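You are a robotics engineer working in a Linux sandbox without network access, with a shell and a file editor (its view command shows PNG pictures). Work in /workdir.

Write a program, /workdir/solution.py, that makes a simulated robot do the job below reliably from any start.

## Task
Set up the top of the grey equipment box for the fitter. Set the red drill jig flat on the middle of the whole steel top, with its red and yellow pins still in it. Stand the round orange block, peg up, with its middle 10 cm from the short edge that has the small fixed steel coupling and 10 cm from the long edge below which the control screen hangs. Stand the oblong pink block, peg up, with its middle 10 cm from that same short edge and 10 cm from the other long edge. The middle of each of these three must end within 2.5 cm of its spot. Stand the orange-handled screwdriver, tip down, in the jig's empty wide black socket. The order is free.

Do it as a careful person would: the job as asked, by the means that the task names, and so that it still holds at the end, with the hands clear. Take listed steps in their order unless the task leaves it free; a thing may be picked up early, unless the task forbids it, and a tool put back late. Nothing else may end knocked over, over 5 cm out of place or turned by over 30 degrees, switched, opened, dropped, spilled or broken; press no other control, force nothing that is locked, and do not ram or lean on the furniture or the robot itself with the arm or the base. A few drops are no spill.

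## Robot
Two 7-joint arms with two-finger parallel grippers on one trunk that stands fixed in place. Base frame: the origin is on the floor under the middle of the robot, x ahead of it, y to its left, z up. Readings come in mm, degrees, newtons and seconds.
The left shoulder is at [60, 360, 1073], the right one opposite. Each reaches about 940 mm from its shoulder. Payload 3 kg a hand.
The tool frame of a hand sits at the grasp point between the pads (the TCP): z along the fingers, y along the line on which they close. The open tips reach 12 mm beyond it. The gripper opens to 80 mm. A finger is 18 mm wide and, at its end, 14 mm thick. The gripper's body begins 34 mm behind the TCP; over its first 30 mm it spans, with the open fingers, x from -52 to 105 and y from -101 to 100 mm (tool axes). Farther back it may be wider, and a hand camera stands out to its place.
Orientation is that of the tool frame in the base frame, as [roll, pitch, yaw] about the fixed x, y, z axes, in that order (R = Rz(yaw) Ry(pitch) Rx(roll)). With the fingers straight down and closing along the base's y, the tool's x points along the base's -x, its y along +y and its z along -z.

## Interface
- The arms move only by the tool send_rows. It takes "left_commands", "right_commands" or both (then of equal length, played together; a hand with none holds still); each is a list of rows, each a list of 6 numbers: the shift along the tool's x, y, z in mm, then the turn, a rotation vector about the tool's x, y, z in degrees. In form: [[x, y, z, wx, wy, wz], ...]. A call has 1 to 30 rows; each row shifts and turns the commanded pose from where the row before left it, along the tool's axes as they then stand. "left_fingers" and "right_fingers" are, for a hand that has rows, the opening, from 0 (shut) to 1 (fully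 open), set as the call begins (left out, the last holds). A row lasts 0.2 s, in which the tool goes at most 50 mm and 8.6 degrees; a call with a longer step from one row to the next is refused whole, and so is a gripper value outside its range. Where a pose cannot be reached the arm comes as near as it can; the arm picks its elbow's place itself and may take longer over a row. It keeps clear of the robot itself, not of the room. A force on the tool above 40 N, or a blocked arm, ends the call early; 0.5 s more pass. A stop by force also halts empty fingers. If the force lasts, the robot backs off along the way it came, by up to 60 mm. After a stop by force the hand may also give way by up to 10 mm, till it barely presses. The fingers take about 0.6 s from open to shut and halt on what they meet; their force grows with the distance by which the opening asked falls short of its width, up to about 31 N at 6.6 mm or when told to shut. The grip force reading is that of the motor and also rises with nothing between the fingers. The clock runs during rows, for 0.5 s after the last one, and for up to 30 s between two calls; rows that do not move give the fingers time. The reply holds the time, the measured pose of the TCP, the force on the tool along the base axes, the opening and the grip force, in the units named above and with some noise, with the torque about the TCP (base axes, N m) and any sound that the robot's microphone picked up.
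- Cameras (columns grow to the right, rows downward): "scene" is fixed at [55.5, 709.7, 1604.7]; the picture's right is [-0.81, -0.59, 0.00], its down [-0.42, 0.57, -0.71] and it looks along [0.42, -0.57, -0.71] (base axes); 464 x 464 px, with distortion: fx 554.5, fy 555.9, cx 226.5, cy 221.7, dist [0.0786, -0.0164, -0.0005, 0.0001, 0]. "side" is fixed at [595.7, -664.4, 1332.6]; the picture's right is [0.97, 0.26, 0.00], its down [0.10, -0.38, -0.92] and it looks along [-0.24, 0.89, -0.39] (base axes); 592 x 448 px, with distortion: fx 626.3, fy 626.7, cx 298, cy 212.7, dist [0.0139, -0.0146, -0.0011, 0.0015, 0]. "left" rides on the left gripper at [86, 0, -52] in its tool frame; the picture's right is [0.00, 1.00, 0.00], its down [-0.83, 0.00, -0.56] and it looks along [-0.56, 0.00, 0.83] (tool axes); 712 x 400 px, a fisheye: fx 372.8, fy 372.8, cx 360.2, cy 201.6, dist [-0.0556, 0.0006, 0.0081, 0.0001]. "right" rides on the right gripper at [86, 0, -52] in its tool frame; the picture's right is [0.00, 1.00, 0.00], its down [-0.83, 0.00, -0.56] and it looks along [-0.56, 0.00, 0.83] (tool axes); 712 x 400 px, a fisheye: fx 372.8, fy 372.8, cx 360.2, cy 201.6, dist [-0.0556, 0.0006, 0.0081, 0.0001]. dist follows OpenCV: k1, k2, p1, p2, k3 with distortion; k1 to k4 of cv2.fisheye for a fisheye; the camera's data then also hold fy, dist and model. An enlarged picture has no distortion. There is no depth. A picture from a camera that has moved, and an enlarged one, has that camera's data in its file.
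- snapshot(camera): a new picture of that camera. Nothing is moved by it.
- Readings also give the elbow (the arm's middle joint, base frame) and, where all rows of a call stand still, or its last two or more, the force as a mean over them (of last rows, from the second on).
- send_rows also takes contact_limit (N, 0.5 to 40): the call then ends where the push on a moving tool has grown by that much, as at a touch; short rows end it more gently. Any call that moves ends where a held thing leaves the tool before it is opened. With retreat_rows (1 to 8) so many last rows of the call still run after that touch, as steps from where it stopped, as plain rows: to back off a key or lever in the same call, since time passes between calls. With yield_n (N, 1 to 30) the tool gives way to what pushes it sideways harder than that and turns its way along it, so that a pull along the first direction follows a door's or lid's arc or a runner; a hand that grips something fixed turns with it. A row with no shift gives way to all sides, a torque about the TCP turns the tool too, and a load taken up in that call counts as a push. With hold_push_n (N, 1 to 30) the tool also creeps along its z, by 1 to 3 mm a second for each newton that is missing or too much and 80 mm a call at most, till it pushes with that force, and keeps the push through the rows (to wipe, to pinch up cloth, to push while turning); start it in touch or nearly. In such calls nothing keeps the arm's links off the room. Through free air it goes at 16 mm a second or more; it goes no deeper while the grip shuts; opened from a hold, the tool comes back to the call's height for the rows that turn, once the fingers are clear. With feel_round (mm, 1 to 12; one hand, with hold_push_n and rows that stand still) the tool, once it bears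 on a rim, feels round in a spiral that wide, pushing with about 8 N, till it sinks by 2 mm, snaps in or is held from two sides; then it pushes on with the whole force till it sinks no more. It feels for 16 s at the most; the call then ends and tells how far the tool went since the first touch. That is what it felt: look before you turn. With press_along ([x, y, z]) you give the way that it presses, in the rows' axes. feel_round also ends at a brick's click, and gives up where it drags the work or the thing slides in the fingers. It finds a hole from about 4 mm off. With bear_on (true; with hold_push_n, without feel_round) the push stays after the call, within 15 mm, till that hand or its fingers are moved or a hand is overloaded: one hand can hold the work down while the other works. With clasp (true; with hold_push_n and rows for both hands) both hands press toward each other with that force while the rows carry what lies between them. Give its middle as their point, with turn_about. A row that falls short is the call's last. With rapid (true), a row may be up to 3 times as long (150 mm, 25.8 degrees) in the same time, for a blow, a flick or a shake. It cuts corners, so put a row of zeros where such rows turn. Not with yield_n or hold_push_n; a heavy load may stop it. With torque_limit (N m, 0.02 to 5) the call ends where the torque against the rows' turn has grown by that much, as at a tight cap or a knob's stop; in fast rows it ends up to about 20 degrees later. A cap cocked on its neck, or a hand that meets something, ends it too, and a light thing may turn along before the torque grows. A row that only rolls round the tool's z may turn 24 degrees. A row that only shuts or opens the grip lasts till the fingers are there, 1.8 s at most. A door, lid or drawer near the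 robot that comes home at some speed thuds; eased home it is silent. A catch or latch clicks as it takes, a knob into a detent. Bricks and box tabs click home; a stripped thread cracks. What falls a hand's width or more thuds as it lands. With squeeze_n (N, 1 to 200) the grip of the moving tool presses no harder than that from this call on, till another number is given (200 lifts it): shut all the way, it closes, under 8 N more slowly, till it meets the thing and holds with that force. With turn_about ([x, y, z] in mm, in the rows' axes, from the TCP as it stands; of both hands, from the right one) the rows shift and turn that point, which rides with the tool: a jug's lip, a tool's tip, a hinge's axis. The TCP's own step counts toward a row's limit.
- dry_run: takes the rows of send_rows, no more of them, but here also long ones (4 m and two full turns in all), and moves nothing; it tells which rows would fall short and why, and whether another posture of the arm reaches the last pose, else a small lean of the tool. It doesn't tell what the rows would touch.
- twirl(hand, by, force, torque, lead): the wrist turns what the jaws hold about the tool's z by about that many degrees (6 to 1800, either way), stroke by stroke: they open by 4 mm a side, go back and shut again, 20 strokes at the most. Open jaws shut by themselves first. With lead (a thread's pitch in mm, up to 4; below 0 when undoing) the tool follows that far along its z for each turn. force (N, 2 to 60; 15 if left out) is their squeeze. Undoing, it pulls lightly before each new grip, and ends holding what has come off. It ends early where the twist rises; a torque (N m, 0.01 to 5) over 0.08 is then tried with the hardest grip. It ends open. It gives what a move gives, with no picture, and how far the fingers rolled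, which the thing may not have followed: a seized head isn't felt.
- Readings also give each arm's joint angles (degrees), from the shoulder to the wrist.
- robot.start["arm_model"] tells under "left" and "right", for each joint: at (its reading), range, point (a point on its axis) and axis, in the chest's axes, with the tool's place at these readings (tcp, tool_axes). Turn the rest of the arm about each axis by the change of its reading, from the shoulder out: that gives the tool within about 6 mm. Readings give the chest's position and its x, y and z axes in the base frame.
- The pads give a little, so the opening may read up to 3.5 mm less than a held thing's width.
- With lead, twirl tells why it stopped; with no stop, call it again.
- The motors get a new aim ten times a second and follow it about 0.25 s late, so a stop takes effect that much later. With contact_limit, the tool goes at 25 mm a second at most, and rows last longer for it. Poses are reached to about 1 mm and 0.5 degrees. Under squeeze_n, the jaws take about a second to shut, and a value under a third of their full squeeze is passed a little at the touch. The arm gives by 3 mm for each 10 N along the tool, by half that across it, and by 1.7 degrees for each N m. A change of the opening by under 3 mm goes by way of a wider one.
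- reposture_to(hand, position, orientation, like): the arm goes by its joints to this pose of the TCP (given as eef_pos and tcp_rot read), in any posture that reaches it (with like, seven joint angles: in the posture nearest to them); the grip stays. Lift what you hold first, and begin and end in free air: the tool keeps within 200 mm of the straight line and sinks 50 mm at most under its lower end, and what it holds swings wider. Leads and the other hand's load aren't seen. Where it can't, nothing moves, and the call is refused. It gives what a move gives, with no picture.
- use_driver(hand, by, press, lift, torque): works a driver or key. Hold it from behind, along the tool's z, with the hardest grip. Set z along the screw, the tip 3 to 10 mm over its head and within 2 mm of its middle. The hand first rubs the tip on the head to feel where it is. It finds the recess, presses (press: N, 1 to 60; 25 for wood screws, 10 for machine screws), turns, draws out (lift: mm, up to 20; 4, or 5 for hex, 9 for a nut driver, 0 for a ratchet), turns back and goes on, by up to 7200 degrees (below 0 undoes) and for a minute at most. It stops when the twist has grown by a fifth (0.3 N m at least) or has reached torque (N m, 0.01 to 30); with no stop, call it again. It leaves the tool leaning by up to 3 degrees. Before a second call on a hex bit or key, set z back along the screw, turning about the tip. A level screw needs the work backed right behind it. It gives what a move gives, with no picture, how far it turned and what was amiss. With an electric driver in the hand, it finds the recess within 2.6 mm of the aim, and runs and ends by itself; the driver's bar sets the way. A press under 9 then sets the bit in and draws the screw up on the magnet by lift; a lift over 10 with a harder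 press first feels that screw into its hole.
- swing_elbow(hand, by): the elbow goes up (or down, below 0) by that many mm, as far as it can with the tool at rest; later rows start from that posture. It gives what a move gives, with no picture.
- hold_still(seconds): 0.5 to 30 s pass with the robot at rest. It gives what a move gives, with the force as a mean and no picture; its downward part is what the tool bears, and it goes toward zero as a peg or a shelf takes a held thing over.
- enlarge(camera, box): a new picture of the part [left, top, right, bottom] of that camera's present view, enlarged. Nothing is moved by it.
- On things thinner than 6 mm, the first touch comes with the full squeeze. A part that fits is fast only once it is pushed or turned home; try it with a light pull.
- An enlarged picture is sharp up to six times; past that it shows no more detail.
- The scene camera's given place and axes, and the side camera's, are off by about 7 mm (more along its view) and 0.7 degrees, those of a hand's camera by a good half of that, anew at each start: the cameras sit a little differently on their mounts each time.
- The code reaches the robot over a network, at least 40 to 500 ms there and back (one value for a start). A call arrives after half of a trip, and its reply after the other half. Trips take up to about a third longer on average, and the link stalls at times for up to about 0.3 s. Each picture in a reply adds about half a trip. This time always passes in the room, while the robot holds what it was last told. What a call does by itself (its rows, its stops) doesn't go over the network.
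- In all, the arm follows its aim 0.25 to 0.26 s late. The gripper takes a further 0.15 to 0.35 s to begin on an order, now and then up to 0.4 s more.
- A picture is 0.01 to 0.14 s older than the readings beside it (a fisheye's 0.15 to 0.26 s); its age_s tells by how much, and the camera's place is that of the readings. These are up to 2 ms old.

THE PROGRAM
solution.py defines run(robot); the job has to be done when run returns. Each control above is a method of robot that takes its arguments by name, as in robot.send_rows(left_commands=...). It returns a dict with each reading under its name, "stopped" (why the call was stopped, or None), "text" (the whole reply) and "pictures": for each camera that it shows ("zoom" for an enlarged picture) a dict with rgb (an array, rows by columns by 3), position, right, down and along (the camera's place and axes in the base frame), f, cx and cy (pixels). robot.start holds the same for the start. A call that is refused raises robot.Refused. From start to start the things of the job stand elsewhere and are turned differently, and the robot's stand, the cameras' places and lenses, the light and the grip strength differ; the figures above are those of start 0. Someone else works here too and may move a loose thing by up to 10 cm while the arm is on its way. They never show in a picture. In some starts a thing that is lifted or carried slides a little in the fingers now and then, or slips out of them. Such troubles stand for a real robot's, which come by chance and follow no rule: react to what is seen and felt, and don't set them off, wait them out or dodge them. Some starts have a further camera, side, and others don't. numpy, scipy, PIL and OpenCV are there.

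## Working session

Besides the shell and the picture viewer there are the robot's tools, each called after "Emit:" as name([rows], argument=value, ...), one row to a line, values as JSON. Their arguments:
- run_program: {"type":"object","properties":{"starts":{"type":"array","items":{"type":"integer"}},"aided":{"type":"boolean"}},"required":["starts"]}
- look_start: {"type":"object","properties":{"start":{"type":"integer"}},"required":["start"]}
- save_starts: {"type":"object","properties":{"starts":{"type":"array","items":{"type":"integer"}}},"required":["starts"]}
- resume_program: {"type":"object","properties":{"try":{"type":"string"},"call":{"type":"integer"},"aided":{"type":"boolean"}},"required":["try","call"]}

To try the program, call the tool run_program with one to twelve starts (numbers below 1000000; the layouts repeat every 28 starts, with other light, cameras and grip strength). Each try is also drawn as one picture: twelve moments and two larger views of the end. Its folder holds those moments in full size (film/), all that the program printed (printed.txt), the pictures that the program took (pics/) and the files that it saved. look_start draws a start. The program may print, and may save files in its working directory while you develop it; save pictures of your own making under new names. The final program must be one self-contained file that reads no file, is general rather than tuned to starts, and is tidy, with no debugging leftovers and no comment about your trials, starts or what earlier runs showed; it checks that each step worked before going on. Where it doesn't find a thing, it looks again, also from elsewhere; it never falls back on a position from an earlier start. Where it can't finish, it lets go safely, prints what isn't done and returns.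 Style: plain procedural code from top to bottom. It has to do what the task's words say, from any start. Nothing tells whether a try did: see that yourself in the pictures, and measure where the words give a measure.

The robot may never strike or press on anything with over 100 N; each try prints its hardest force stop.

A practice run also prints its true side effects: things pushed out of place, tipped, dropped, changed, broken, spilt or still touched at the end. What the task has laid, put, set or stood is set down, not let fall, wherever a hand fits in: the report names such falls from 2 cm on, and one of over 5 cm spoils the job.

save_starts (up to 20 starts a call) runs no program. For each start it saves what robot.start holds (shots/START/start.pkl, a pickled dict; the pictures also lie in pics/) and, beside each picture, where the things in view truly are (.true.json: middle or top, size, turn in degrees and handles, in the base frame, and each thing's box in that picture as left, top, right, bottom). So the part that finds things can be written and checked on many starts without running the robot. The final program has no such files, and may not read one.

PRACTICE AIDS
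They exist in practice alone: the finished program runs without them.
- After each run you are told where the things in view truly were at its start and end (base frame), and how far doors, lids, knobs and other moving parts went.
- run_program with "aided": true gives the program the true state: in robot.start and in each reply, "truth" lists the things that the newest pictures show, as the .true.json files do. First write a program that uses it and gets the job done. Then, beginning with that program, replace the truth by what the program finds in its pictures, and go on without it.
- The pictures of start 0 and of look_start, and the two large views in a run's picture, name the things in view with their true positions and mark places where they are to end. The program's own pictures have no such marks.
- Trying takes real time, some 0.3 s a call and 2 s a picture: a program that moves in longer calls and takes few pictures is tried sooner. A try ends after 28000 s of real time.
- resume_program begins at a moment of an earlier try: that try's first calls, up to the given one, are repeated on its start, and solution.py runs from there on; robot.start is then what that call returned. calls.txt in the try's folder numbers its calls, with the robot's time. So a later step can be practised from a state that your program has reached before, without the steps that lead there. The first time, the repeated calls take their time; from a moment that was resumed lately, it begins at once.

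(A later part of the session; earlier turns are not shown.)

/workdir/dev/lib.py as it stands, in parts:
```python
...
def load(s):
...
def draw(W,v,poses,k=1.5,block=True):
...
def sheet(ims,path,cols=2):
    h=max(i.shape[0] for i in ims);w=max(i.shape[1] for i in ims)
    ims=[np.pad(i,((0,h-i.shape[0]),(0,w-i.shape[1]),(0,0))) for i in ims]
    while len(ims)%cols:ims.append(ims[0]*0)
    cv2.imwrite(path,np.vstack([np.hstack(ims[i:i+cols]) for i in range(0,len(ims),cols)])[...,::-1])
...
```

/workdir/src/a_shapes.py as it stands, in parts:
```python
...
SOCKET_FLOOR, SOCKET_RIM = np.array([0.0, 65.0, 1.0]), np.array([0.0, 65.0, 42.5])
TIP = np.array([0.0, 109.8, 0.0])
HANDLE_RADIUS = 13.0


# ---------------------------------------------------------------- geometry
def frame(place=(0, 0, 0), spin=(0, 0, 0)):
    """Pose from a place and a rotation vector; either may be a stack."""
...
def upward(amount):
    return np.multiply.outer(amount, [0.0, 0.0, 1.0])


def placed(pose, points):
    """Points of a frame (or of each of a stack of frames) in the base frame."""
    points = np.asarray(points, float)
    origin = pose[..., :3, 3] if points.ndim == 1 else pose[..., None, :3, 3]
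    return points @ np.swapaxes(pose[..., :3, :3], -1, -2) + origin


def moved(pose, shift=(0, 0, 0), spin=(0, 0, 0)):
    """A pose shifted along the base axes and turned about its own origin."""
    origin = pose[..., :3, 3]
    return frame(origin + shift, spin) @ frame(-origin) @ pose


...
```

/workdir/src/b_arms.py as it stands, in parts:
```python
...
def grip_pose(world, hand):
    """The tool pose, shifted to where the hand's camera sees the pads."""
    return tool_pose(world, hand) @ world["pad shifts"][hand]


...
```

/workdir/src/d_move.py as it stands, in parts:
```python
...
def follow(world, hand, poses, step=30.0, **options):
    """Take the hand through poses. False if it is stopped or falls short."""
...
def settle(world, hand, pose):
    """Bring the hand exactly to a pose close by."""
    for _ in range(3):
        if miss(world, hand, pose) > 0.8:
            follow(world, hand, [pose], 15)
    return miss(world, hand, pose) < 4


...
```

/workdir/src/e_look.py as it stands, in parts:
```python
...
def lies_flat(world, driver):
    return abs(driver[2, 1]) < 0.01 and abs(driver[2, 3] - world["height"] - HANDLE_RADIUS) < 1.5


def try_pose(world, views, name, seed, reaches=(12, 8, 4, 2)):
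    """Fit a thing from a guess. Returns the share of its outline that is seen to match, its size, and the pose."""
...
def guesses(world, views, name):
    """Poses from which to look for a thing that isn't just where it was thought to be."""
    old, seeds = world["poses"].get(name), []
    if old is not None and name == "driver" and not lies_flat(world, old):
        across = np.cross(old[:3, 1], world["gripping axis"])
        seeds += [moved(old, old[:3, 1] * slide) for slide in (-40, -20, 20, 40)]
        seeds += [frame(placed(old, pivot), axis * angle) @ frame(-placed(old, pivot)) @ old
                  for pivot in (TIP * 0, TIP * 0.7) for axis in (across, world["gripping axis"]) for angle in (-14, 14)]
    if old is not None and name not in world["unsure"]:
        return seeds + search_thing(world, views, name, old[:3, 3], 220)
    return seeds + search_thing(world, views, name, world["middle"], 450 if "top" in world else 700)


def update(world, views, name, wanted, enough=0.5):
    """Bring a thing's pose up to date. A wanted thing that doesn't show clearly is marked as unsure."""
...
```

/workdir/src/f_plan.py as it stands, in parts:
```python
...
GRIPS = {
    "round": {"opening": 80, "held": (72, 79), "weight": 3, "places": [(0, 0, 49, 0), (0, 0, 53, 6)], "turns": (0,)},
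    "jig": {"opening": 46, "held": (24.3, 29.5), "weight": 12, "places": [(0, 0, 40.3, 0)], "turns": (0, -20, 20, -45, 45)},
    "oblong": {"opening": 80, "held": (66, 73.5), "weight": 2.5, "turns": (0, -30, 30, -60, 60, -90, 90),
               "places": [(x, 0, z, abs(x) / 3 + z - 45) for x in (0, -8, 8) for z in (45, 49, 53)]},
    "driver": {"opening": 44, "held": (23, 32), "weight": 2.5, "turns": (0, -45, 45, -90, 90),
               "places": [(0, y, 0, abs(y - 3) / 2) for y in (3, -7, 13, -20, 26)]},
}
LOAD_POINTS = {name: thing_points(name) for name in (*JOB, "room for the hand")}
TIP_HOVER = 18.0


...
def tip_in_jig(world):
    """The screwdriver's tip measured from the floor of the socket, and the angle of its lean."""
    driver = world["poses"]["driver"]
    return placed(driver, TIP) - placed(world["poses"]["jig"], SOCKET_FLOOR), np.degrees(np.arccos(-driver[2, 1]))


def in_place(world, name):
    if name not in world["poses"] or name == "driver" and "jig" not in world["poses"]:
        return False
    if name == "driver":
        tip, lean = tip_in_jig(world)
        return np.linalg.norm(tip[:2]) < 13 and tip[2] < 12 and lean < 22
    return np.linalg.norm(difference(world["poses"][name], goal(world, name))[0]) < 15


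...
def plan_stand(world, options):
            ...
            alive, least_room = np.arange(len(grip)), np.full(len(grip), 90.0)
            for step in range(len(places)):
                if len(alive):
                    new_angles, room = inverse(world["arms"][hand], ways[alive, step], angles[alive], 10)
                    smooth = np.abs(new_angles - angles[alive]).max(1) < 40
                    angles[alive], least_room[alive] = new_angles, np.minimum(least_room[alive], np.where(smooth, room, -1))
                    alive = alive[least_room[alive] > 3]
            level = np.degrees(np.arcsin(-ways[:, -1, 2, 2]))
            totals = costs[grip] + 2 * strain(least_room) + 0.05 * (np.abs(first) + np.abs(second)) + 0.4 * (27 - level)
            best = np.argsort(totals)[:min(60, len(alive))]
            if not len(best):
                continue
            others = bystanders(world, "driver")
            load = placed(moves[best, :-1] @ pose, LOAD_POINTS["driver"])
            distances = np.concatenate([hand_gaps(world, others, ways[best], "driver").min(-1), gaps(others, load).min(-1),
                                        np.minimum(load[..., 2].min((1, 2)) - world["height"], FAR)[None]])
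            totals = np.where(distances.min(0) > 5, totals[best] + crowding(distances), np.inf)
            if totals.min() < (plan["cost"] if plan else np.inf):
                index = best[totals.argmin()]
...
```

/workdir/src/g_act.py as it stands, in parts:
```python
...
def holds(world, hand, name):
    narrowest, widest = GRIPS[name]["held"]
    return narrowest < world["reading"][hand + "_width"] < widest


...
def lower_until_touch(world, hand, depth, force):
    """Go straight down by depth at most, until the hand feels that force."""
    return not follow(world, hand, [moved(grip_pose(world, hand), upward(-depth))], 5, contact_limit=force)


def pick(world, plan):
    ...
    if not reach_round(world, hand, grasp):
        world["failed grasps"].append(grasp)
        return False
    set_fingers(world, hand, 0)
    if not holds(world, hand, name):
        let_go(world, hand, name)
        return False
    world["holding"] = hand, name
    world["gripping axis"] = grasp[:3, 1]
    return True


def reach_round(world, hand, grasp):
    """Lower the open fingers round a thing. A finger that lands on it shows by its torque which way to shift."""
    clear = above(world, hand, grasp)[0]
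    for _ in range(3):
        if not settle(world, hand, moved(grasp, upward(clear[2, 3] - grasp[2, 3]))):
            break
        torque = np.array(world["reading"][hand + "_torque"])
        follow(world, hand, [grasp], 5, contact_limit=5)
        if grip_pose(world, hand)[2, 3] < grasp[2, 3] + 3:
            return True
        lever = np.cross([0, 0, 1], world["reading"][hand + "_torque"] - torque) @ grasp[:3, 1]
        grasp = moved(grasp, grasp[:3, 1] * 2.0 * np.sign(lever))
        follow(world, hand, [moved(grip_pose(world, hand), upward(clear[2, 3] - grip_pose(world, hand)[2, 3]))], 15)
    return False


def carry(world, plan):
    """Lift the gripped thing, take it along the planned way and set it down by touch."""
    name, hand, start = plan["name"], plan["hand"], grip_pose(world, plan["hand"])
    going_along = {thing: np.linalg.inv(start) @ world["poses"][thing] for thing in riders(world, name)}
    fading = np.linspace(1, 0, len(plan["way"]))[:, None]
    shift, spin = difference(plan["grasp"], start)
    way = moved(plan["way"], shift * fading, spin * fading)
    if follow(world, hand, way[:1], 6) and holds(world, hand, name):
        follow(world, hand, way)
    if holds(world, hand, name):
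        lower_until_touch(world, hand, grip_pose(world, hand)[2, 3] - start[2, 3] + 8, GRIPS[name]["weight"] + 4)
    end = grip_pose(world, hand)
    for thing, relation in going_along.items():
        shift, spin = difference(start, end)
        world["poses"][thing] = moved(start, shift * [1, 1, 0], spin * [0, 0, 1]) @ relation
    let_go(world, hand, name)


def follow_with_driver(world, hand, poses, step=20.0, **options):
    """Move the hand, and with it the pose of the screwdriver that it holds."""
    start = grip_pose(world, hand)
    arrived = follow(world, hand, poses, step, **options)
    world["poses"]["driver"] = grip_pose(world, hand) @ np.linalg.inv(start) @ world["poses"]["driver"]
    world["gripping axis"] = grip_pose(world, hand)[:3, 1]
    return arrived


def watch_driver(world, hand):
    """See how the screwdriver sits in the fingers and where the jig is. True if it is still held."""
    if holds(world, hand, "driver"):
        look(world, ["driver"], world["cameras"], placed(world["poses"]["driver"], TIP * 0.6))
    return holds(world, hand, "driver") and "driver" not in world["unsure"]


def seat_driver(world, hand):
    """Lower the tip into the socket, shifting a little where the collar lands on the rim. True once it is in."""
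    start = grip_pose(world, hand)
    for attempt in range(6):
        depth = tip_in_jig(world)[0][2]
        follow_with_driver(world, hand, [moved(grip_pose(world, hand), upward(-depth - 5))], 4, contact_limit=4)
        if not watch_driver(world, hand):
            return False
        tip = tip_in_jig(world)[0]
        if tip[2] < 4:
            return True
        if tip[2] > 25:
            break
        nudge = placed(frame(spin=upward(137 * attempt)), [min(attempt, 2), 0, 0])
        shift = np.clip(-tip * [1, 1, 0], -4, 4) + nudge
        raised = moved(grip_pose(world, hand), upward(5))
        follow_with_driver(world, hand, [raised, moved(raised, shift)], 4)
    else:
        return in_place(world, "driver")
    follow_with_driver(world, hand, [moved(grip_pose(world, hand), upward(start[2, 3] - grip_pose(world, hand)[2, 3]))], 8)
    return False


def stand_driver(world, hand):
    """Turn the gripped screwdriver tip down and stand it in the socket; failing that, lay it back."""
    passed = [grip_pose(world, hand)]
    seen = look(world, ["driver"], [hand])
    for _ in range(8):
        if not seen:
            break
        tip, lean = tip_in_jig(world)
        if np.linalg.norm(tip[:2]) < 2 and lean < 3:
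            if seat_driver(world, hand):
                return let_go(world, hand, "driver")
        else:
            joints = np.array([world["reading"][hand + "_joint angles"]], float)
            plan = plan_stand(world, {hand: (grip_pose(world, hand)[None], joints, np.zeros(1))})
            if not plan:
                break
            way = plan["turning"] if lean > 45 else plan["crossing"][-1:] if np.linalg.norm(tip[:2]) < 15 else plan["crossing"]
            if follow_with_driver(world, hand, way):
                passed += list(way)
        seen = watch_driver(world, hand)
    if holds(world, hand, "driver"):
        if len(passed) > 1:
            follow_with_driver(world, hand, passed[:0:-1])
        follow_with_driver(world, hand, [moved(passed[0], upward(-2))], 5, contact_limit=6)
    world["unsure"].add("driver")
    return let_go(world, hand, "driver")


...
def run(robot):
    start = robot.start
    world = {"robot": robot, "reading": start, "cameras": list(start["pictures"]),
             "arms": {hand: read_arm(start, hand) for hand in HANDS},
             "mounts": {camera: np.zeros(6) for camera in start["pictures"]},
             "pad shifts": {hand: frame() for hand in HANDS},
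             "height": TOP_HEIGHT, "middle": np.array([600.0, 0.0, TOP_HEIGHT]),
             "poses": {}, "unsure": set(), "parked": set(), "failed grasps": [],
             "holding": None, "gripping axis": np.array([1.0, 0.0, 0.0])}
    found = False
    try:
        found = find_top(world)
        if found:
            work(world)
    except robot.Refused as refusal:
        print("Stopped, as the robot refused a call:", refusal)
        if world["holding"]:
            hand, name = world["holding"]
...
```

```bash
cd /workdir; ls runs runs/008_start5 runs/008_start5/film; cat runs/008_start5/log.txt | cut -c1-220; cat runs/008_start5/printed.txt | head; cat dev/ex4.py | head -80
```

```text
runs:
003_start23
004_start5
005_start5
006_start0
006_start1
006_start11
006_start17
006_start21
006_start23
006_start31
006_start6
007_start5
008_start5
009_start5
010_start5
011_start5

runs/008_start5:
calls.txt
film
film.png
log.txt
look01.pkl
look02.pkl
look03.pkl
look04.pkl
look05.pkl
look06.pkl
look07.pkl
look08.pkl
look09.pkl
look10.pkl
look11.pkl
look12.pkl
look13.pkl
look14.pkl
look15.pkl
look16.pkl
look17.pkl
look18.pkl
look19.pkl
look20.pkl
look21.pkl
look22.pkl
look23.pkl
look24.pkl
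look25.pkl
look26.pkl
look27.pkl
look28.pkl
look29.pkl
look30.pkl
look31.pkl
look32.pkl
look33.pkl
look34.pkl
look35.pkl
look36.pkl
look37.pkl
look38.pkl
look39.pkl
pics
printed.txt
solution.py

runs/008_start5/film:
00_0s.png
01_23s.png
02_48s.png
03_89s.png
04_114s.png
05_136s.png
06_175s.png
07_211s.png
08_238s.png
09_280s.png
10_325s.png
11_346s.png
[56s/103] survey True  jig [ 0.4 -0.9] oblong [ 0.6 -1. ] round [ 0.3 -1.4] driver [ 0.7 -0.8 -0.1] packs [ 2.9 -1. ] height 865.9 pads [array([ 0.3, -0.7,  0.1]), array([-0.4, -0.9,  0.2])] top [618.1  90.4 865.9] -0.0
[56s/104] PLAN round left h171 t0 at[444.3 358.6 918.2] c22 lift9 turn-0 to[ 493.1 -153.6]
[86s/129]   look 10 ['round'] True jig:0.73/45 oblong:0.66/19 round:0.87/137 driver:0.80/78 packs:0.57/34>0.57/34 |  jig [ 1.7 -1.5] oblong [ 0.6 -1. ] round [ 0.5 -1.4] driver [ 1.4 -1.4 -0.1] packs [ 4.3 -2.2]
[92s/133]   reach True [1.  1.4 1. ] [-0.1  0.1  0.3]
[93s/134]   fingers left 0 -> 75.1 26.5 [-0.7, -0.2, -0.5]
[104s/147]     stop send_rows left stopped in row 4 (left hand): the force on the tool changed by as much as was asked; the commanded pose now lies on the row's line, as far along as th [ 490.4 -154.6  917.9] [-0.1, -0.4
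[105s/148]   fingers left 80.0 -> 80.1 0.1 [0.1, -0.5, -0.5]
[108s/156]   look 11 ['round'] True jig:0.29/4 oblong:0.00/0 round:0.93/136 driver:0.82/93 packs:0.00/0 |  jig [ 1.7 -1.5] oblong [ 0.6 -1. ] round [ 0.6 -1.2] driver [ 0.1 -1.7 -0.1] packs [ 4.3 -2.2]
[108s/157] PLAN jig left h-45 t0 at[729.7 138.5 909.5] c22 lift9 turn0 to[618.1  90.4]
[116s/167]   look 12 ['jig'] True jig:0.96/351 oblong:0.38/6 round:0.78/35 driver:0.73/49 packs:0.64/34>0.64/34 |  jig [ 0.5 -0.9] oblong [ 0.6 -1. ] round [ 1.6 -0.5] driver [ 1.7 -1.4 -0.1] packs [ 4.4 -1.7]
[122s/171]   reach True [-0.3 -0.3 -1.6] [-0.  -0.  -0.3]
[123s/173]   fingers left 0 -> 26.7 26.3 [0.6, -1.4, 0.1]
[124s/174]     follow True left [-0.9 -1.2  4.8] [ 0.  -0.1 -0. ] [15.5, 37.0, 3.3, 88.2, -2.4, 55.1, -25.2] 
[126s/178]     follow True left [-0.5  0.7 -7.3] [ 0.1  0.4 -0.1] [20.6, 22.1, 5.6, 111.1, -3.0, 46.5, -17.4] 
[128s/180]   fingers left 46.0 -> 46.0 0.1 [0.7, -0.5, -0.6]
[131s/186]   look 13 ['jig'] True jig:0.97/355 oblong:0.44/8 round:0.88/70 driver:0.89/138 packs:0.42/9 |  jig [ 1.1 -0.9] oblong [ 0.6 -1. ] round [ 0.8 -0.6] driver [ 1.1 -0.6 -0.1] packs [ 4.4 -1.7]
[131s/187] PLAN oblong left h1 t20 at[790.4 364.2 918. ] c33 lift9 turn-30 to[ 749.1 -157. ]
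[137s/197]   look 14 ['oblong'] True jig:0.81/58 oblong:0.92/148 round:0.78/35 driver:0.78/49 packs:0.41/34>0.41/34 |  jig [ 1.6 -2.1] oblong [ 0.6 -1.1] round [1.7 0.2] driver [ 1.6 -1.5 -0.1] packs [ 4.4 -1.7]
[142s/200]   reach True [-1.5 -0.6 -0.1] [-0.1  0.1 -0. ]
[144s/201]   fingers left 0 -> 69.9 25.8 [-0.2, 0.4, 0.0]
[154s/215]     stop send_rows left stopped in row 4 (left hand): the force on the tool changed by as much as was asked; the commanded pose now lies on the row's line, as far along as th [ 749.9 -156.9  918.3] [-0.1, 0.4,
[155s/216]   fingers left 80.0 -> 80.0 0.0 [0.3, 0.1, 0.1]
[158s/222]   look 15 ['oblong'] True jig:0.75/59 oblong:0.91/156 round:0.77/34 driver:0.73/49 packs:0.35/13 |  jig [ 1.9 -1.3] oblong [ 0.8 -0.2] round [ 1.5 -0.1] driver [ 1.6 -1.6 -0.1] packs [ 4.4 -1.7]
[158s/227]   plan_stand 20
[158s/227] PLAN driver right h90 t27 at[469.6  64.7 881.8] c20 az-30 lev27 camUP
[174s/242]   look 16 ['driver'] True jig:0.88/209 oblong:0.71/24 round:0.00/0 driver:0.90/208 packs:0.92/121 |  jig [1.3 1.2] oblong [ 0.8 -0.2] round [ 1.5 -0.1] driver [ 1.5  0.9 -0.1] packs [ 3.1 -1.6]
[181s/247]     stop send_rows right stopped in row 20 (right hand): the force on the tool passed its limit at 40 N (the readings are from after the stop); the commanded pose is now the m [469.5  67.5 881.1] [-0.6, 0.5, 0
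[181s/247]   reach True [-0.8 -0.8  0.7] [-0.2  0.3 -0.1]
[183s/249]   fingers right 0 -> 29.9 26.1 [0.5, 0.8, 0.7]
[184s/252]   look 17 ['driver'] True jig:0.82/51 oblong:0.00/0 round:0.00/0 driver:0.81/165 packs:0.00/0 |  jig [3.8 3.3] oblong [ 0.8 -0.2] round [ 1.5 -0.1] driver [ 2.1  1.3 -0.1] packs [ 1.1 -1.6]
[184s/253]   plan_stand 10
[187s/256]     stop send_rows right stopped in row 9 (right hand): the held thing left the tool; the commanded pose is now the measured one [469.5  69.7 938.4] [-0.4, 0.6, -0.8] [0.0, -0.06, -0.01] 0.1
[188s/257]   fingers right 44.0 -> 44.0 0.1 [-0.1, 0.0, -0.6]
[191s/264]   look 18 ['driver'] True jig:0.94/214 oblong:0.71/24 round:0.00/0 driver:0.31/240>0.91/236 packs:0.89/79 |  jig [1.3 0.8] oblong [ 0.8 -0.2] round [ 1.5 -0.1] driver [ 1.6  1.2 -0.8] packs [ 3.  -1.7]
[191s/270]   plan_stand 21
[191s/270] PLAN driver right h92 t27 at[474.6  66.5 881.5] c21 az-28 lev28 camUP
[201s/280]   look 19 ['driver'] True jig:0.86/210 oblong:0.71/24 round:0.00/0 driver:0.92/210 packs:0.91/122 |  jig [1.6 1.1] oblong [ 0.8 -0.2] round [ 1.5 -0.1] driver [ 1.6  0.8 -0.2] packs [ 3.2 -1.6]
[208s/286]   reach True [-0.4 -0.1  0.6] [0.3 0.1 0.1]
[210s/288]   fingers right 0 -> 29.4 26.6 [0.6, 0.8, 0.4]
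[211s/291]   look 20 ['driver'] True jig:0.81/49 oblong:0.00/0 round:0.00/0 driver:0.88/203 packs:0.00/0 |  jig [3.2 2.7] oblong [ 0.8 -0.2] round [ 1.5 -0.1] driver [ 0.4  0.6 -0.2] packs [ 1.2 -1.6]
[211s/291]   plan_stand 10
[217s/308]   look 21 ['driver'] True jig:0.92/338 oblong:0.86/61 round:0.80/97 driver:0.85/291 packs:0.00/0 |  jig [1.1 0.3] oblong [0.  2.8] round [ 1.3 -3.6] driver [ 2.1 -2.   0.5] tilt89 packs [ 3.2 -1.6]
[217s/308]      tip [-141.7  -96.6   60.1] 1.8343259431835943
[217s/308]   plan_stand 8
[223s/326]   look 22 ['driver'] True jig:0.96/559 oblong:0.87/82 round:0.64/18 driver:0.75/385>0.75/387 packs:0.82/167 |  jig [ 1.3 -0.3] oblong [-0.1  2.1] round [ 1.3 -3.6] driver [ 1.4 -0.4  0.4] tilt88 packs [ 2.9 -2
[223s/326]      tip [-4.1 -3.4 59.9] 1.8518304374749197
[223s/326]   plan_stand 5
[229s/345]   look 23 ['driver'] True jig:0.94/566 oblong:0.88/81 round:0.50/10 driver:0.74/379>0.74/379 packs:0.81/166 |  jig [ 1.3 -0.3] oblong [-0.2  2.2] round [ 1.3 -3.6] driver [ 1.1 -1.6  0.6] tilt88 packs [ 2.9 -2
[229s/345]      tip [ 1.1 -0.4 59.1] 0.11632600762687122
[237s/353]     stop send_rows right stopped in row 17 (right hand): the force on the tool changed by as much as was asked; the commanded pose now lies on the row's line, as far along as  [617.9 156.8 974. ] [-0.1, -0.2, 
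[238s/367]   look 24 ['driver'] True jig:0.86/340 oblong:0.84/51 round:0.00/0 driver:0.72/297>0.73/316 packs:0.79/183 |  jig [ 0.6 -0.7] oblong [0.6 3.6] round [ 1.3 -3.6] driver [ 2.5 -2.5  0.3] tilt88 packs [ 1.4 -2.1]
[238s/367]      tip [ 3.8 -3.8 -0.2] 1.5689277941313413
[238s/367]   seat True
[243s/371]   fingers right 53.4 -> 53.8 0.1 [-0.5, 0.0, 0.5]
[247s/381]   look 25 ['driver'] False jig:0.90/258 oblong:0.85/55 round:0.77/33 driver:0.26/176>0.46/239 packs:0.85/127 |  jig [0.8 2.1] oblong [0.7 3.1] round [0.2 2.5] driver? [-2.5  8.5  2.3] tilt77 packs [ 2.9 -0.4]
[247s/381]      tip [ 3.1 -6.6 -0.2] 1.5689277941313413
[265s/406]   look 28 driver None jig:0.87/465 oblong:0.92/117 round:0.84/51 driver:0.25/292>0.39/284 packs:0.85/248 |  jig [ 1.  -0.9] oblong [ 0.8 -0.2] round [ 0.  -0.9] driver? [-2.5  8.5  2.3] tilt77 packs [ 3.4 -1.5
[265s/406]      tip [ 2.9 -3.6 -0.2] 1.5689277941313413
[286s/431]   look 31 driver None jig:0.85/443 oblong:0.93/184 round:0.90/87 driver:0.24/270>0.36/282 packs:0.85/263 |  jig [ 1.1 -0.9] oblong [1.  0.4] round [ 0.5 -0.9] driver? [-2.5  8.5  2.3] tilt77 packs [ 1.  -0.9]
[286s/431]      tip [ 2.9 -3.6 -0.2] 1.5689277941313413
[306s/457]   look 34 driver None jig:0.87/468 oblong:0.94/167 round:0.92/117 driver:0.23/281>0.29/287 packs:0.89/330 |  jig [ 0.8 -0.7] oblong [0.8 0.3] round [ 0.7 -0.4] driver? [-2.5  8.5  2.3] tilt77 packs [ 2.5 -0.7]
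[306s/457]      tip [ 3.2 -3.8 -0.2] 1.5689277941313413
[332s/487]   look 37 driver None jig:0.85/437 oblong:0.94/151 round:0.89/84 driver:0.20/272>0.64/268 packs:0.88/284 |  jig [ 0.8 -0.9] oblong [ 1.  -0.1] round [-0.3 -0.7] driver [ 0.2 -1.2 -0.2] tilt77 packs [ 2.4 -0.7]
[332s/487]      tip [-1.2  7.8 -0.3] 13.750296470184592
[341s/505]   look 38 ('round', 'jig', 'oblong', 'driver') True jig:0.93/249 oblong:0.93/135 round:0.90/104 driver:0.69/184>0.70/184 packs:0.92/243 |  jig [ 1.1 -1. ] oblong [ 0.9 -0.4] round [ 0.4 -1.1] driver [ 0.8 -2. 
[341s/505]      tip [-0.4  6.4 -0.2] 13.204950556508946
[345s/511] END
Done: all four things are in their places.
def run(robot):
    import pickle
    W=pickle.load(open('/workdir/runs/008_start5/look23.pkl','rb'))[0];W['robot']=robot;W['reading']=robot.start;h='right'
    np.set_printoptions(precision=1,suppress=True,linewidth=200)
    def st(tag):
        r=command(W,'hold_still',seconds=0.5);t=[t for t in r['truth'] if t['name']=='torque driver']
        print(tag,np.array(r['right_eef_pos']),r['right_ft_force'],r['right_torque'],r['right_width'],[(x['centre'],x['tilt']) for x in t])
    st('hover');g=grip_pose(W,h);low=moved(g,[0,0,-47])
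    follow(W,h,[low],5,contact_limit=4);settle(W,h,low);st('low')
    for d in([-2.3,0.3],):
        p=moved(low,[*d,0]);follow(W,h,[p],5);settle(W,h,p)
        follow(W,h,[moved(p,[0,0,-17])],1.5,contact_limit=4);st(str(d)+' '+str(W['reading']['stopped'])[:60]+str(difference(low,grip_pose(W,h))[0]))
        if 0:follow(W,h,[moved(grip_pose(W,h),[0,0,low[2,3]-grip_pose(W,h)[2,3]])],4)
    for o in(30.5,33,38,54):
        set_fingers(W,h,o);robot.snapshot(camera='scene');st(f'open {o}')
    command(W,'hold_still',seconds=10);robot.snapshot(camera='scene');st('later')
    let_go(W,h,'driver');robot.snapshot(camera='scene');st('gone')
    command(W,'hold_still',seconds=20);robot.snapshot(camera='scene');st('later')
```

View /workdir/start0/pics/000_scene.png

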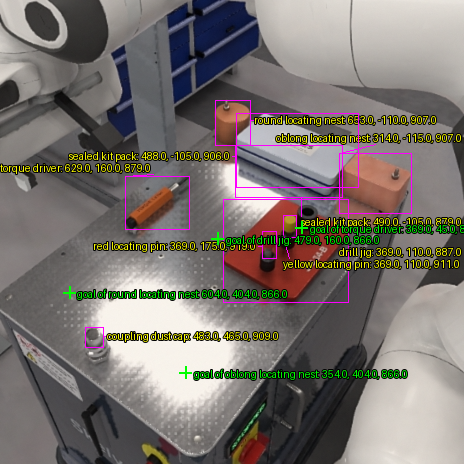

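```bash
cd /workdir; python - <<'EOF'
import re
def sub(path,old,new):
    s=open(path).read(); assert s.count(old)==1,(path,old,s.count(old)); open(path,'w').write(s.replace(old,new))
g='src/g_act.py'
sub(g,"upward(-depth))], 5, contact_limit=force)","upward(-depth))], 2, contact_limit=force)")
s=open(g).read()
a=s.index('def reach_round');b=s.index('def carry(')
s=s[:a]+'''def reach_round(world, hand, grasp):
    """Lower the open fingers round a thing. A finger that lands on it shows by its torque which way to shift."""
    over = moved(grasp, upward(max(grip_pose(world, hand)[2, 3] - grasp[2, 3], 25)))
    if settle(world, hand, over) and follow(world, hand, [moved(grasp, upward(25))], 5, contact_limit=5):
        for _ in range(3):
            if not settle(world, hand, moved(grasp, upward(25))):
                break
            torque = np.array(world["reading"][hand + "_torque"])
            follow(world, hand, [grasp], 2, contact_limit=5)
            if grip_pose(world, hand)[2, 3] < grasp[2, 3] + 3:
                return True
            lever = np.cross([0, 0, 1], world["reading"][hand + "_torque"] - torque) @ grasp[:3, 1]
            follow(world, hand, [moved(grasp, upward(25))], 8)
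            grasp = moved(grasp, grasp[:3, 1] * 2.0 * np.sign(lever))
    follow(world, hand, [over], 15)
    return False


'''+s[b:]
a=s.index('def seat_driver');b=s.index('def stand_driver(')
s=s[:a]+'''def seat_driver(world, hand):
    """Lower the tip into the socket, trying round about where the collar lands on the rim. True once it is in."""
    start = grip_pose(world, hand)
    low = moved(start, upward(COLLAR_CLEAR - tip_in_jig(world)[0][2]))
    rings = [(0, 0), *((3, angle) for angle in range(0, 360, 60)), *((5.5, angle) for angle in range(0, 360, 36))]
    if follow_with_driver(world, hand, [low], 3, contact_limit=4):
        for radius, angle in rings:
            pose = moved(low, placed(frame(spin=upward(angle)), [radius, 0, 0]))
            for _ in range(2):
                follow_with_driver(world, hand, [pose], 4)
            follow_with_driver(world, hand, [moved(pose, upward(-COLLAR_CLEAR - 5))], 1.5, contact_limit=4)
            if tip_in_jig(world)[0][2] > SEATED and angle == 0 and not watch_driver(world, hand):
                break
            if not holds(world, hand, "driver"):
                break
            if tip_in_jig(world)[0][2] < SEATED:
                return True
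            follow_with_driver(world, hand, [pose], 4)
    if holds(world, hand, "driver"):
        follow_with_driver(world, hand, [moved(grip_pose(world, hand), upward(start[2, 3] - grip_pose(world, hand)[2, 3]))], 8)
    return False


'''+s[b:]
open(g,'w').write(s)
sub(g,'start[2, 3] + 8, GRIPS[name]["weight"] + 4)','start[2, 3] + 14, GRIPS[name]["weight"] + 3)')
f='src/f_plan.py'
sub(f,"TIP_HOVER = 18.0\n","""# Heights of the screwdriver's tip: over the rim before it goes in; over the socket's floor with the
# collar just clear of the rim, and once the collar is in.
TIP_HOVER, COLLAR_CLEAR, SEATED = 18.0, 12.0, 3.8
""")
sub(f,"(0, y, 0, abs(y - 3) / 2)","(0, y, 2, abs(y - 3) / 2)")
sub(f,"tip[2] < 12 and lean < 22","tip[2] < SEATED + 1 and lean < 22")
sub(f,"+ 0.4 * (27 - level)\n","+ 0.4 * (27 - level)\n            totals += 3 * (ways[:, -1, 2, 0] > 0)\n")
e='src/e_look.py'
sub(e,'''    if old is not None and name == "driver" and not lies_flat(world, old):
        across = np.cross(old[:3, 1], world["gripping axis"])
        seeds += [moved(old, old[:3, 1] * slide) for slide in (-40, -20, 20, 40)]
        seeds += [frame(placed(old, pivot), axis * angle) @ frame(-placed(old, pivot)) @ old
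                  for pivot in (TIP * 0, TIP * 0.7) for axis in (across, world["gripping axis"]) for angle in (-14, 14)]
''','''    if old is not None and name == "driver" and world["holding"]:
        seeds += [moved(old, old[:3, 1] * slide) for slide in (-30, -15, 15, 30)]
        seeds += [moved(old, spin=grip_pose(world, world["holding"][0])[:3, 1] * angle) for angle in (-24, -12, 12, 24)]
    elif old is not None and name == "driver" and "jig" in world["poses"] and not lies_flat(world, old):
        pivot = frame(placed(world["poses"]["jig"], SOCKET_FLOOR) + upward(32))
        seeds += [pivot @ frame(spin=upward(heading)) @ frame(spin=[LEAN - 90, 0, 0]) @ frame([0, 32, 0] - TIP)
                  for heading in range(0, 360, 30)]
''')
sub('src/a_shapes.py',"HANDLE_RADIUS = 13.0\n","HANDLE_RADIUS = 13.0\nLEAN = 13.5  # of the screwdriver as it rests in the socket\n")
sub(g,'''    world["gripping axis"] = grasp[:3, 1]\n''','')
sub(g,'''    world["gripping axis"] = grip_pose(world, hand)[:3, 1]\n''','')
sub(g,''',
             "holding": None, "gripping axis": np.array([1.0, 0.0, 0.0])}''',''', "holding": None}''')
EOF
cat dev/show.py; cat > dev/t3.py <<'EOF'
exec(open('dev/lib.py').read())
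def loadlook(run,n):
    d=glob.glob(f'/workdir/runs/{run}*')[0]
    W,V,T=pickle.load(open(f'{d}/look{n:02d}.pkl','rb'))
    return W,[dict(v,image=v['image'].astype(np.float32),blocked=v['blocked'].astype(np.float32)) for v in V],T
if __name__=='__main__':
  for n in map(int,sys.argv[2:]):
    W,V,T=loadlook(sys.argv[1],n);t0=time.time()
    W['unsure'].discard('driver')
    sc=[]
    for s in guesses(W,V,'driver'):
        r=try_pose(W,V,'driver',s);sc.append(f'{r[0]:.2f}')
    update(W,V,'driver',True)
    print(n,[v['camera'] for v in V],sc,W['unsure'],tip_in_jig(W),placed(W['poses']['driver'],[0,25.2,0])-T['driver']['centre'] if T else '',f'{time.time()-t0:.1f}s')
EOF
export OMP_NUM_THREADS=1 OPENBLAS_NUM_THREADS=1; python dev/t3.py 008 25 26 27 28 29 30 31 38
```

```text
exec(open('dev/lib.py').read())
def loadlook(run,n):
    W,views,T=pickle.load(open(glob.glob(f'runs/{run}*/look{int(n):02d}.pkl')[0],'rb'))
    for v in views:v['image']=v['image'].astype(np.float32);v['blocked']=v['blocked'].astype(np.float32)
    return W,views,T
if __name__=='__main__':
    ims=[]
    for a in sys.argv[2:]:
        W,views,T=loadlook(sys.argv[1],a.split(':')[0])
        for n in FACES:update(W,views,n,n=='driver')
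        for i,v in enumerate(views):
            if ':' not in a or str(i) in a.split(':')[1]:ims.append(draw(W,v,W['poses'],min(800/v['image'].shape[1],520/v['image'].shape[0])))
    sheet(ims,'v/a.png')
25 ['left', 'right'] ['0.38', '0.41', '0.20', '0.21', '0.23', '0.12', '0.15', '0.19', '0.17', '0.20', '0.23', '0.23', '0.21', '0.26'] {'driver'} (array([ 3.8 , -3.82, -0.19]), np.float64(1.5689277941313413)) [-2.53  8.54  2.28] 3.2s
26 ['left'] ['0.47', '0.44', '0.30', '0.23', '0.16', '0.10', '0.09', '0.16', '0.09', '0.20', '0.07', '0.24', '0.12', '0.08'] {'driver'} (array([ 3.13, -6.64, -0.19]), np.float64(1.5689277941313413)) [-2.53  8.54  2.28] 1.7s
27 ['right'] ['0.73', '0.73', '0.70', '0.39', '0.25', '0.14', '0.22', '0.19', '0.07', '0.19', '0.20', '0.27', '0.16', '0.30'] set() (array([-0.15,  5.65,  1.32]), np.float64(13.642887379784185)) [ 1.48 -0.19  1.42] 1.8s
28 ['scene', 'side'] ['0.66', '0.68', '0.21', '0.24', '0.26', '0.11', '0.14', '0.25', '0.44', '0.49', '0.58', '0.58', '0.25', '0.19'] set() (array([-1.17,  4.1 ,  0.04]), np.float64(13.397489955321172)) [ 0.13 -1.48  0.23] 2.4s
29 ['left'] ['0.33', '0.35', '0.18', '0.17', '0.21', '0.13', '0.12', '0.15', '0.20', '0.12', '0.29', '0.24', '0.16', '0.07'] {'driver'} (array([ 2.93, -3.59, -0.19]), np.float64(1.5689277941313413)) [-2.53  8.54  2.28] 1.6s
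30 ['right'] ['0.65', '0.69', '0.68', '0.67', '0.20', '0.15', '0.18', '0.13', '0.16', '0.18', '0.14', '0.52', '0.22', '0.46'] set() (array([ 0.29,  7.9 , -0.39]), np.float64(13.332836420693285)) [ 1.8  -0.63 -0.18] 1.4s
31 ['scene', 'side'] ['0.69', '0.70', '0.68', '0.22', '0.23', '0.21', '0.15', '0.19', '0.43', '0.58', '0.58', '0.58', '0.24', '0.18'] set() (array([ 1.01,  4.95, -0.8 ]), np.float64(12.399806345412903)) [ 1.29 -2.55 -0.28] 2.5s
38 ['scene', 'right', 'left', 'side'] ['0.70', '0.69', '0.69', '0.36', '0.31', '0.25', '0.26', '0.25', '0.42', '0.30', '0.41', '0.47', '0.16', '0.11'] set() (array([-0.32,  6.29, -0.2 ]), np.float64(13.204950556508946)) [ 0.76 -2.04  0.06] 4.7s
```

```bash
cd /workdir; export OMP_NUM_THREADS=1 OPENBLAS_NUM_THREADS=1; cat > /tmp/s.py <<'EOF'
exec(open('dev/t3.py').read().split("if __name__")[0])
W2,V,T=loadlook('008',38);update(W2,V,'driver',True)
ims=[]
for n in (25,26,27,29):
    W,V,T=loadlook('008',n);W['poses']['driver']=W2['poses']['driver']
    for v in V:
        ims.append(draw(W,v,W['poses'],1.1));print(n,v['camera'],try_pose(W,[v],'driver',W2['poses']['driver'],(4,2))[:2])
sheet(ims,'v/a.png')
EOF
python /tmp/s.py
```

```text
25 left (np.float64(0.35714285714285715), 18)
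25 right (np.float64(0.39869281045751637), 143)
26 left (np.float64(0.45), 90)
27 right (np.float64(0.7281553398058253), 93)
29 left (np.float64(0.35353535353535354), 89)
```

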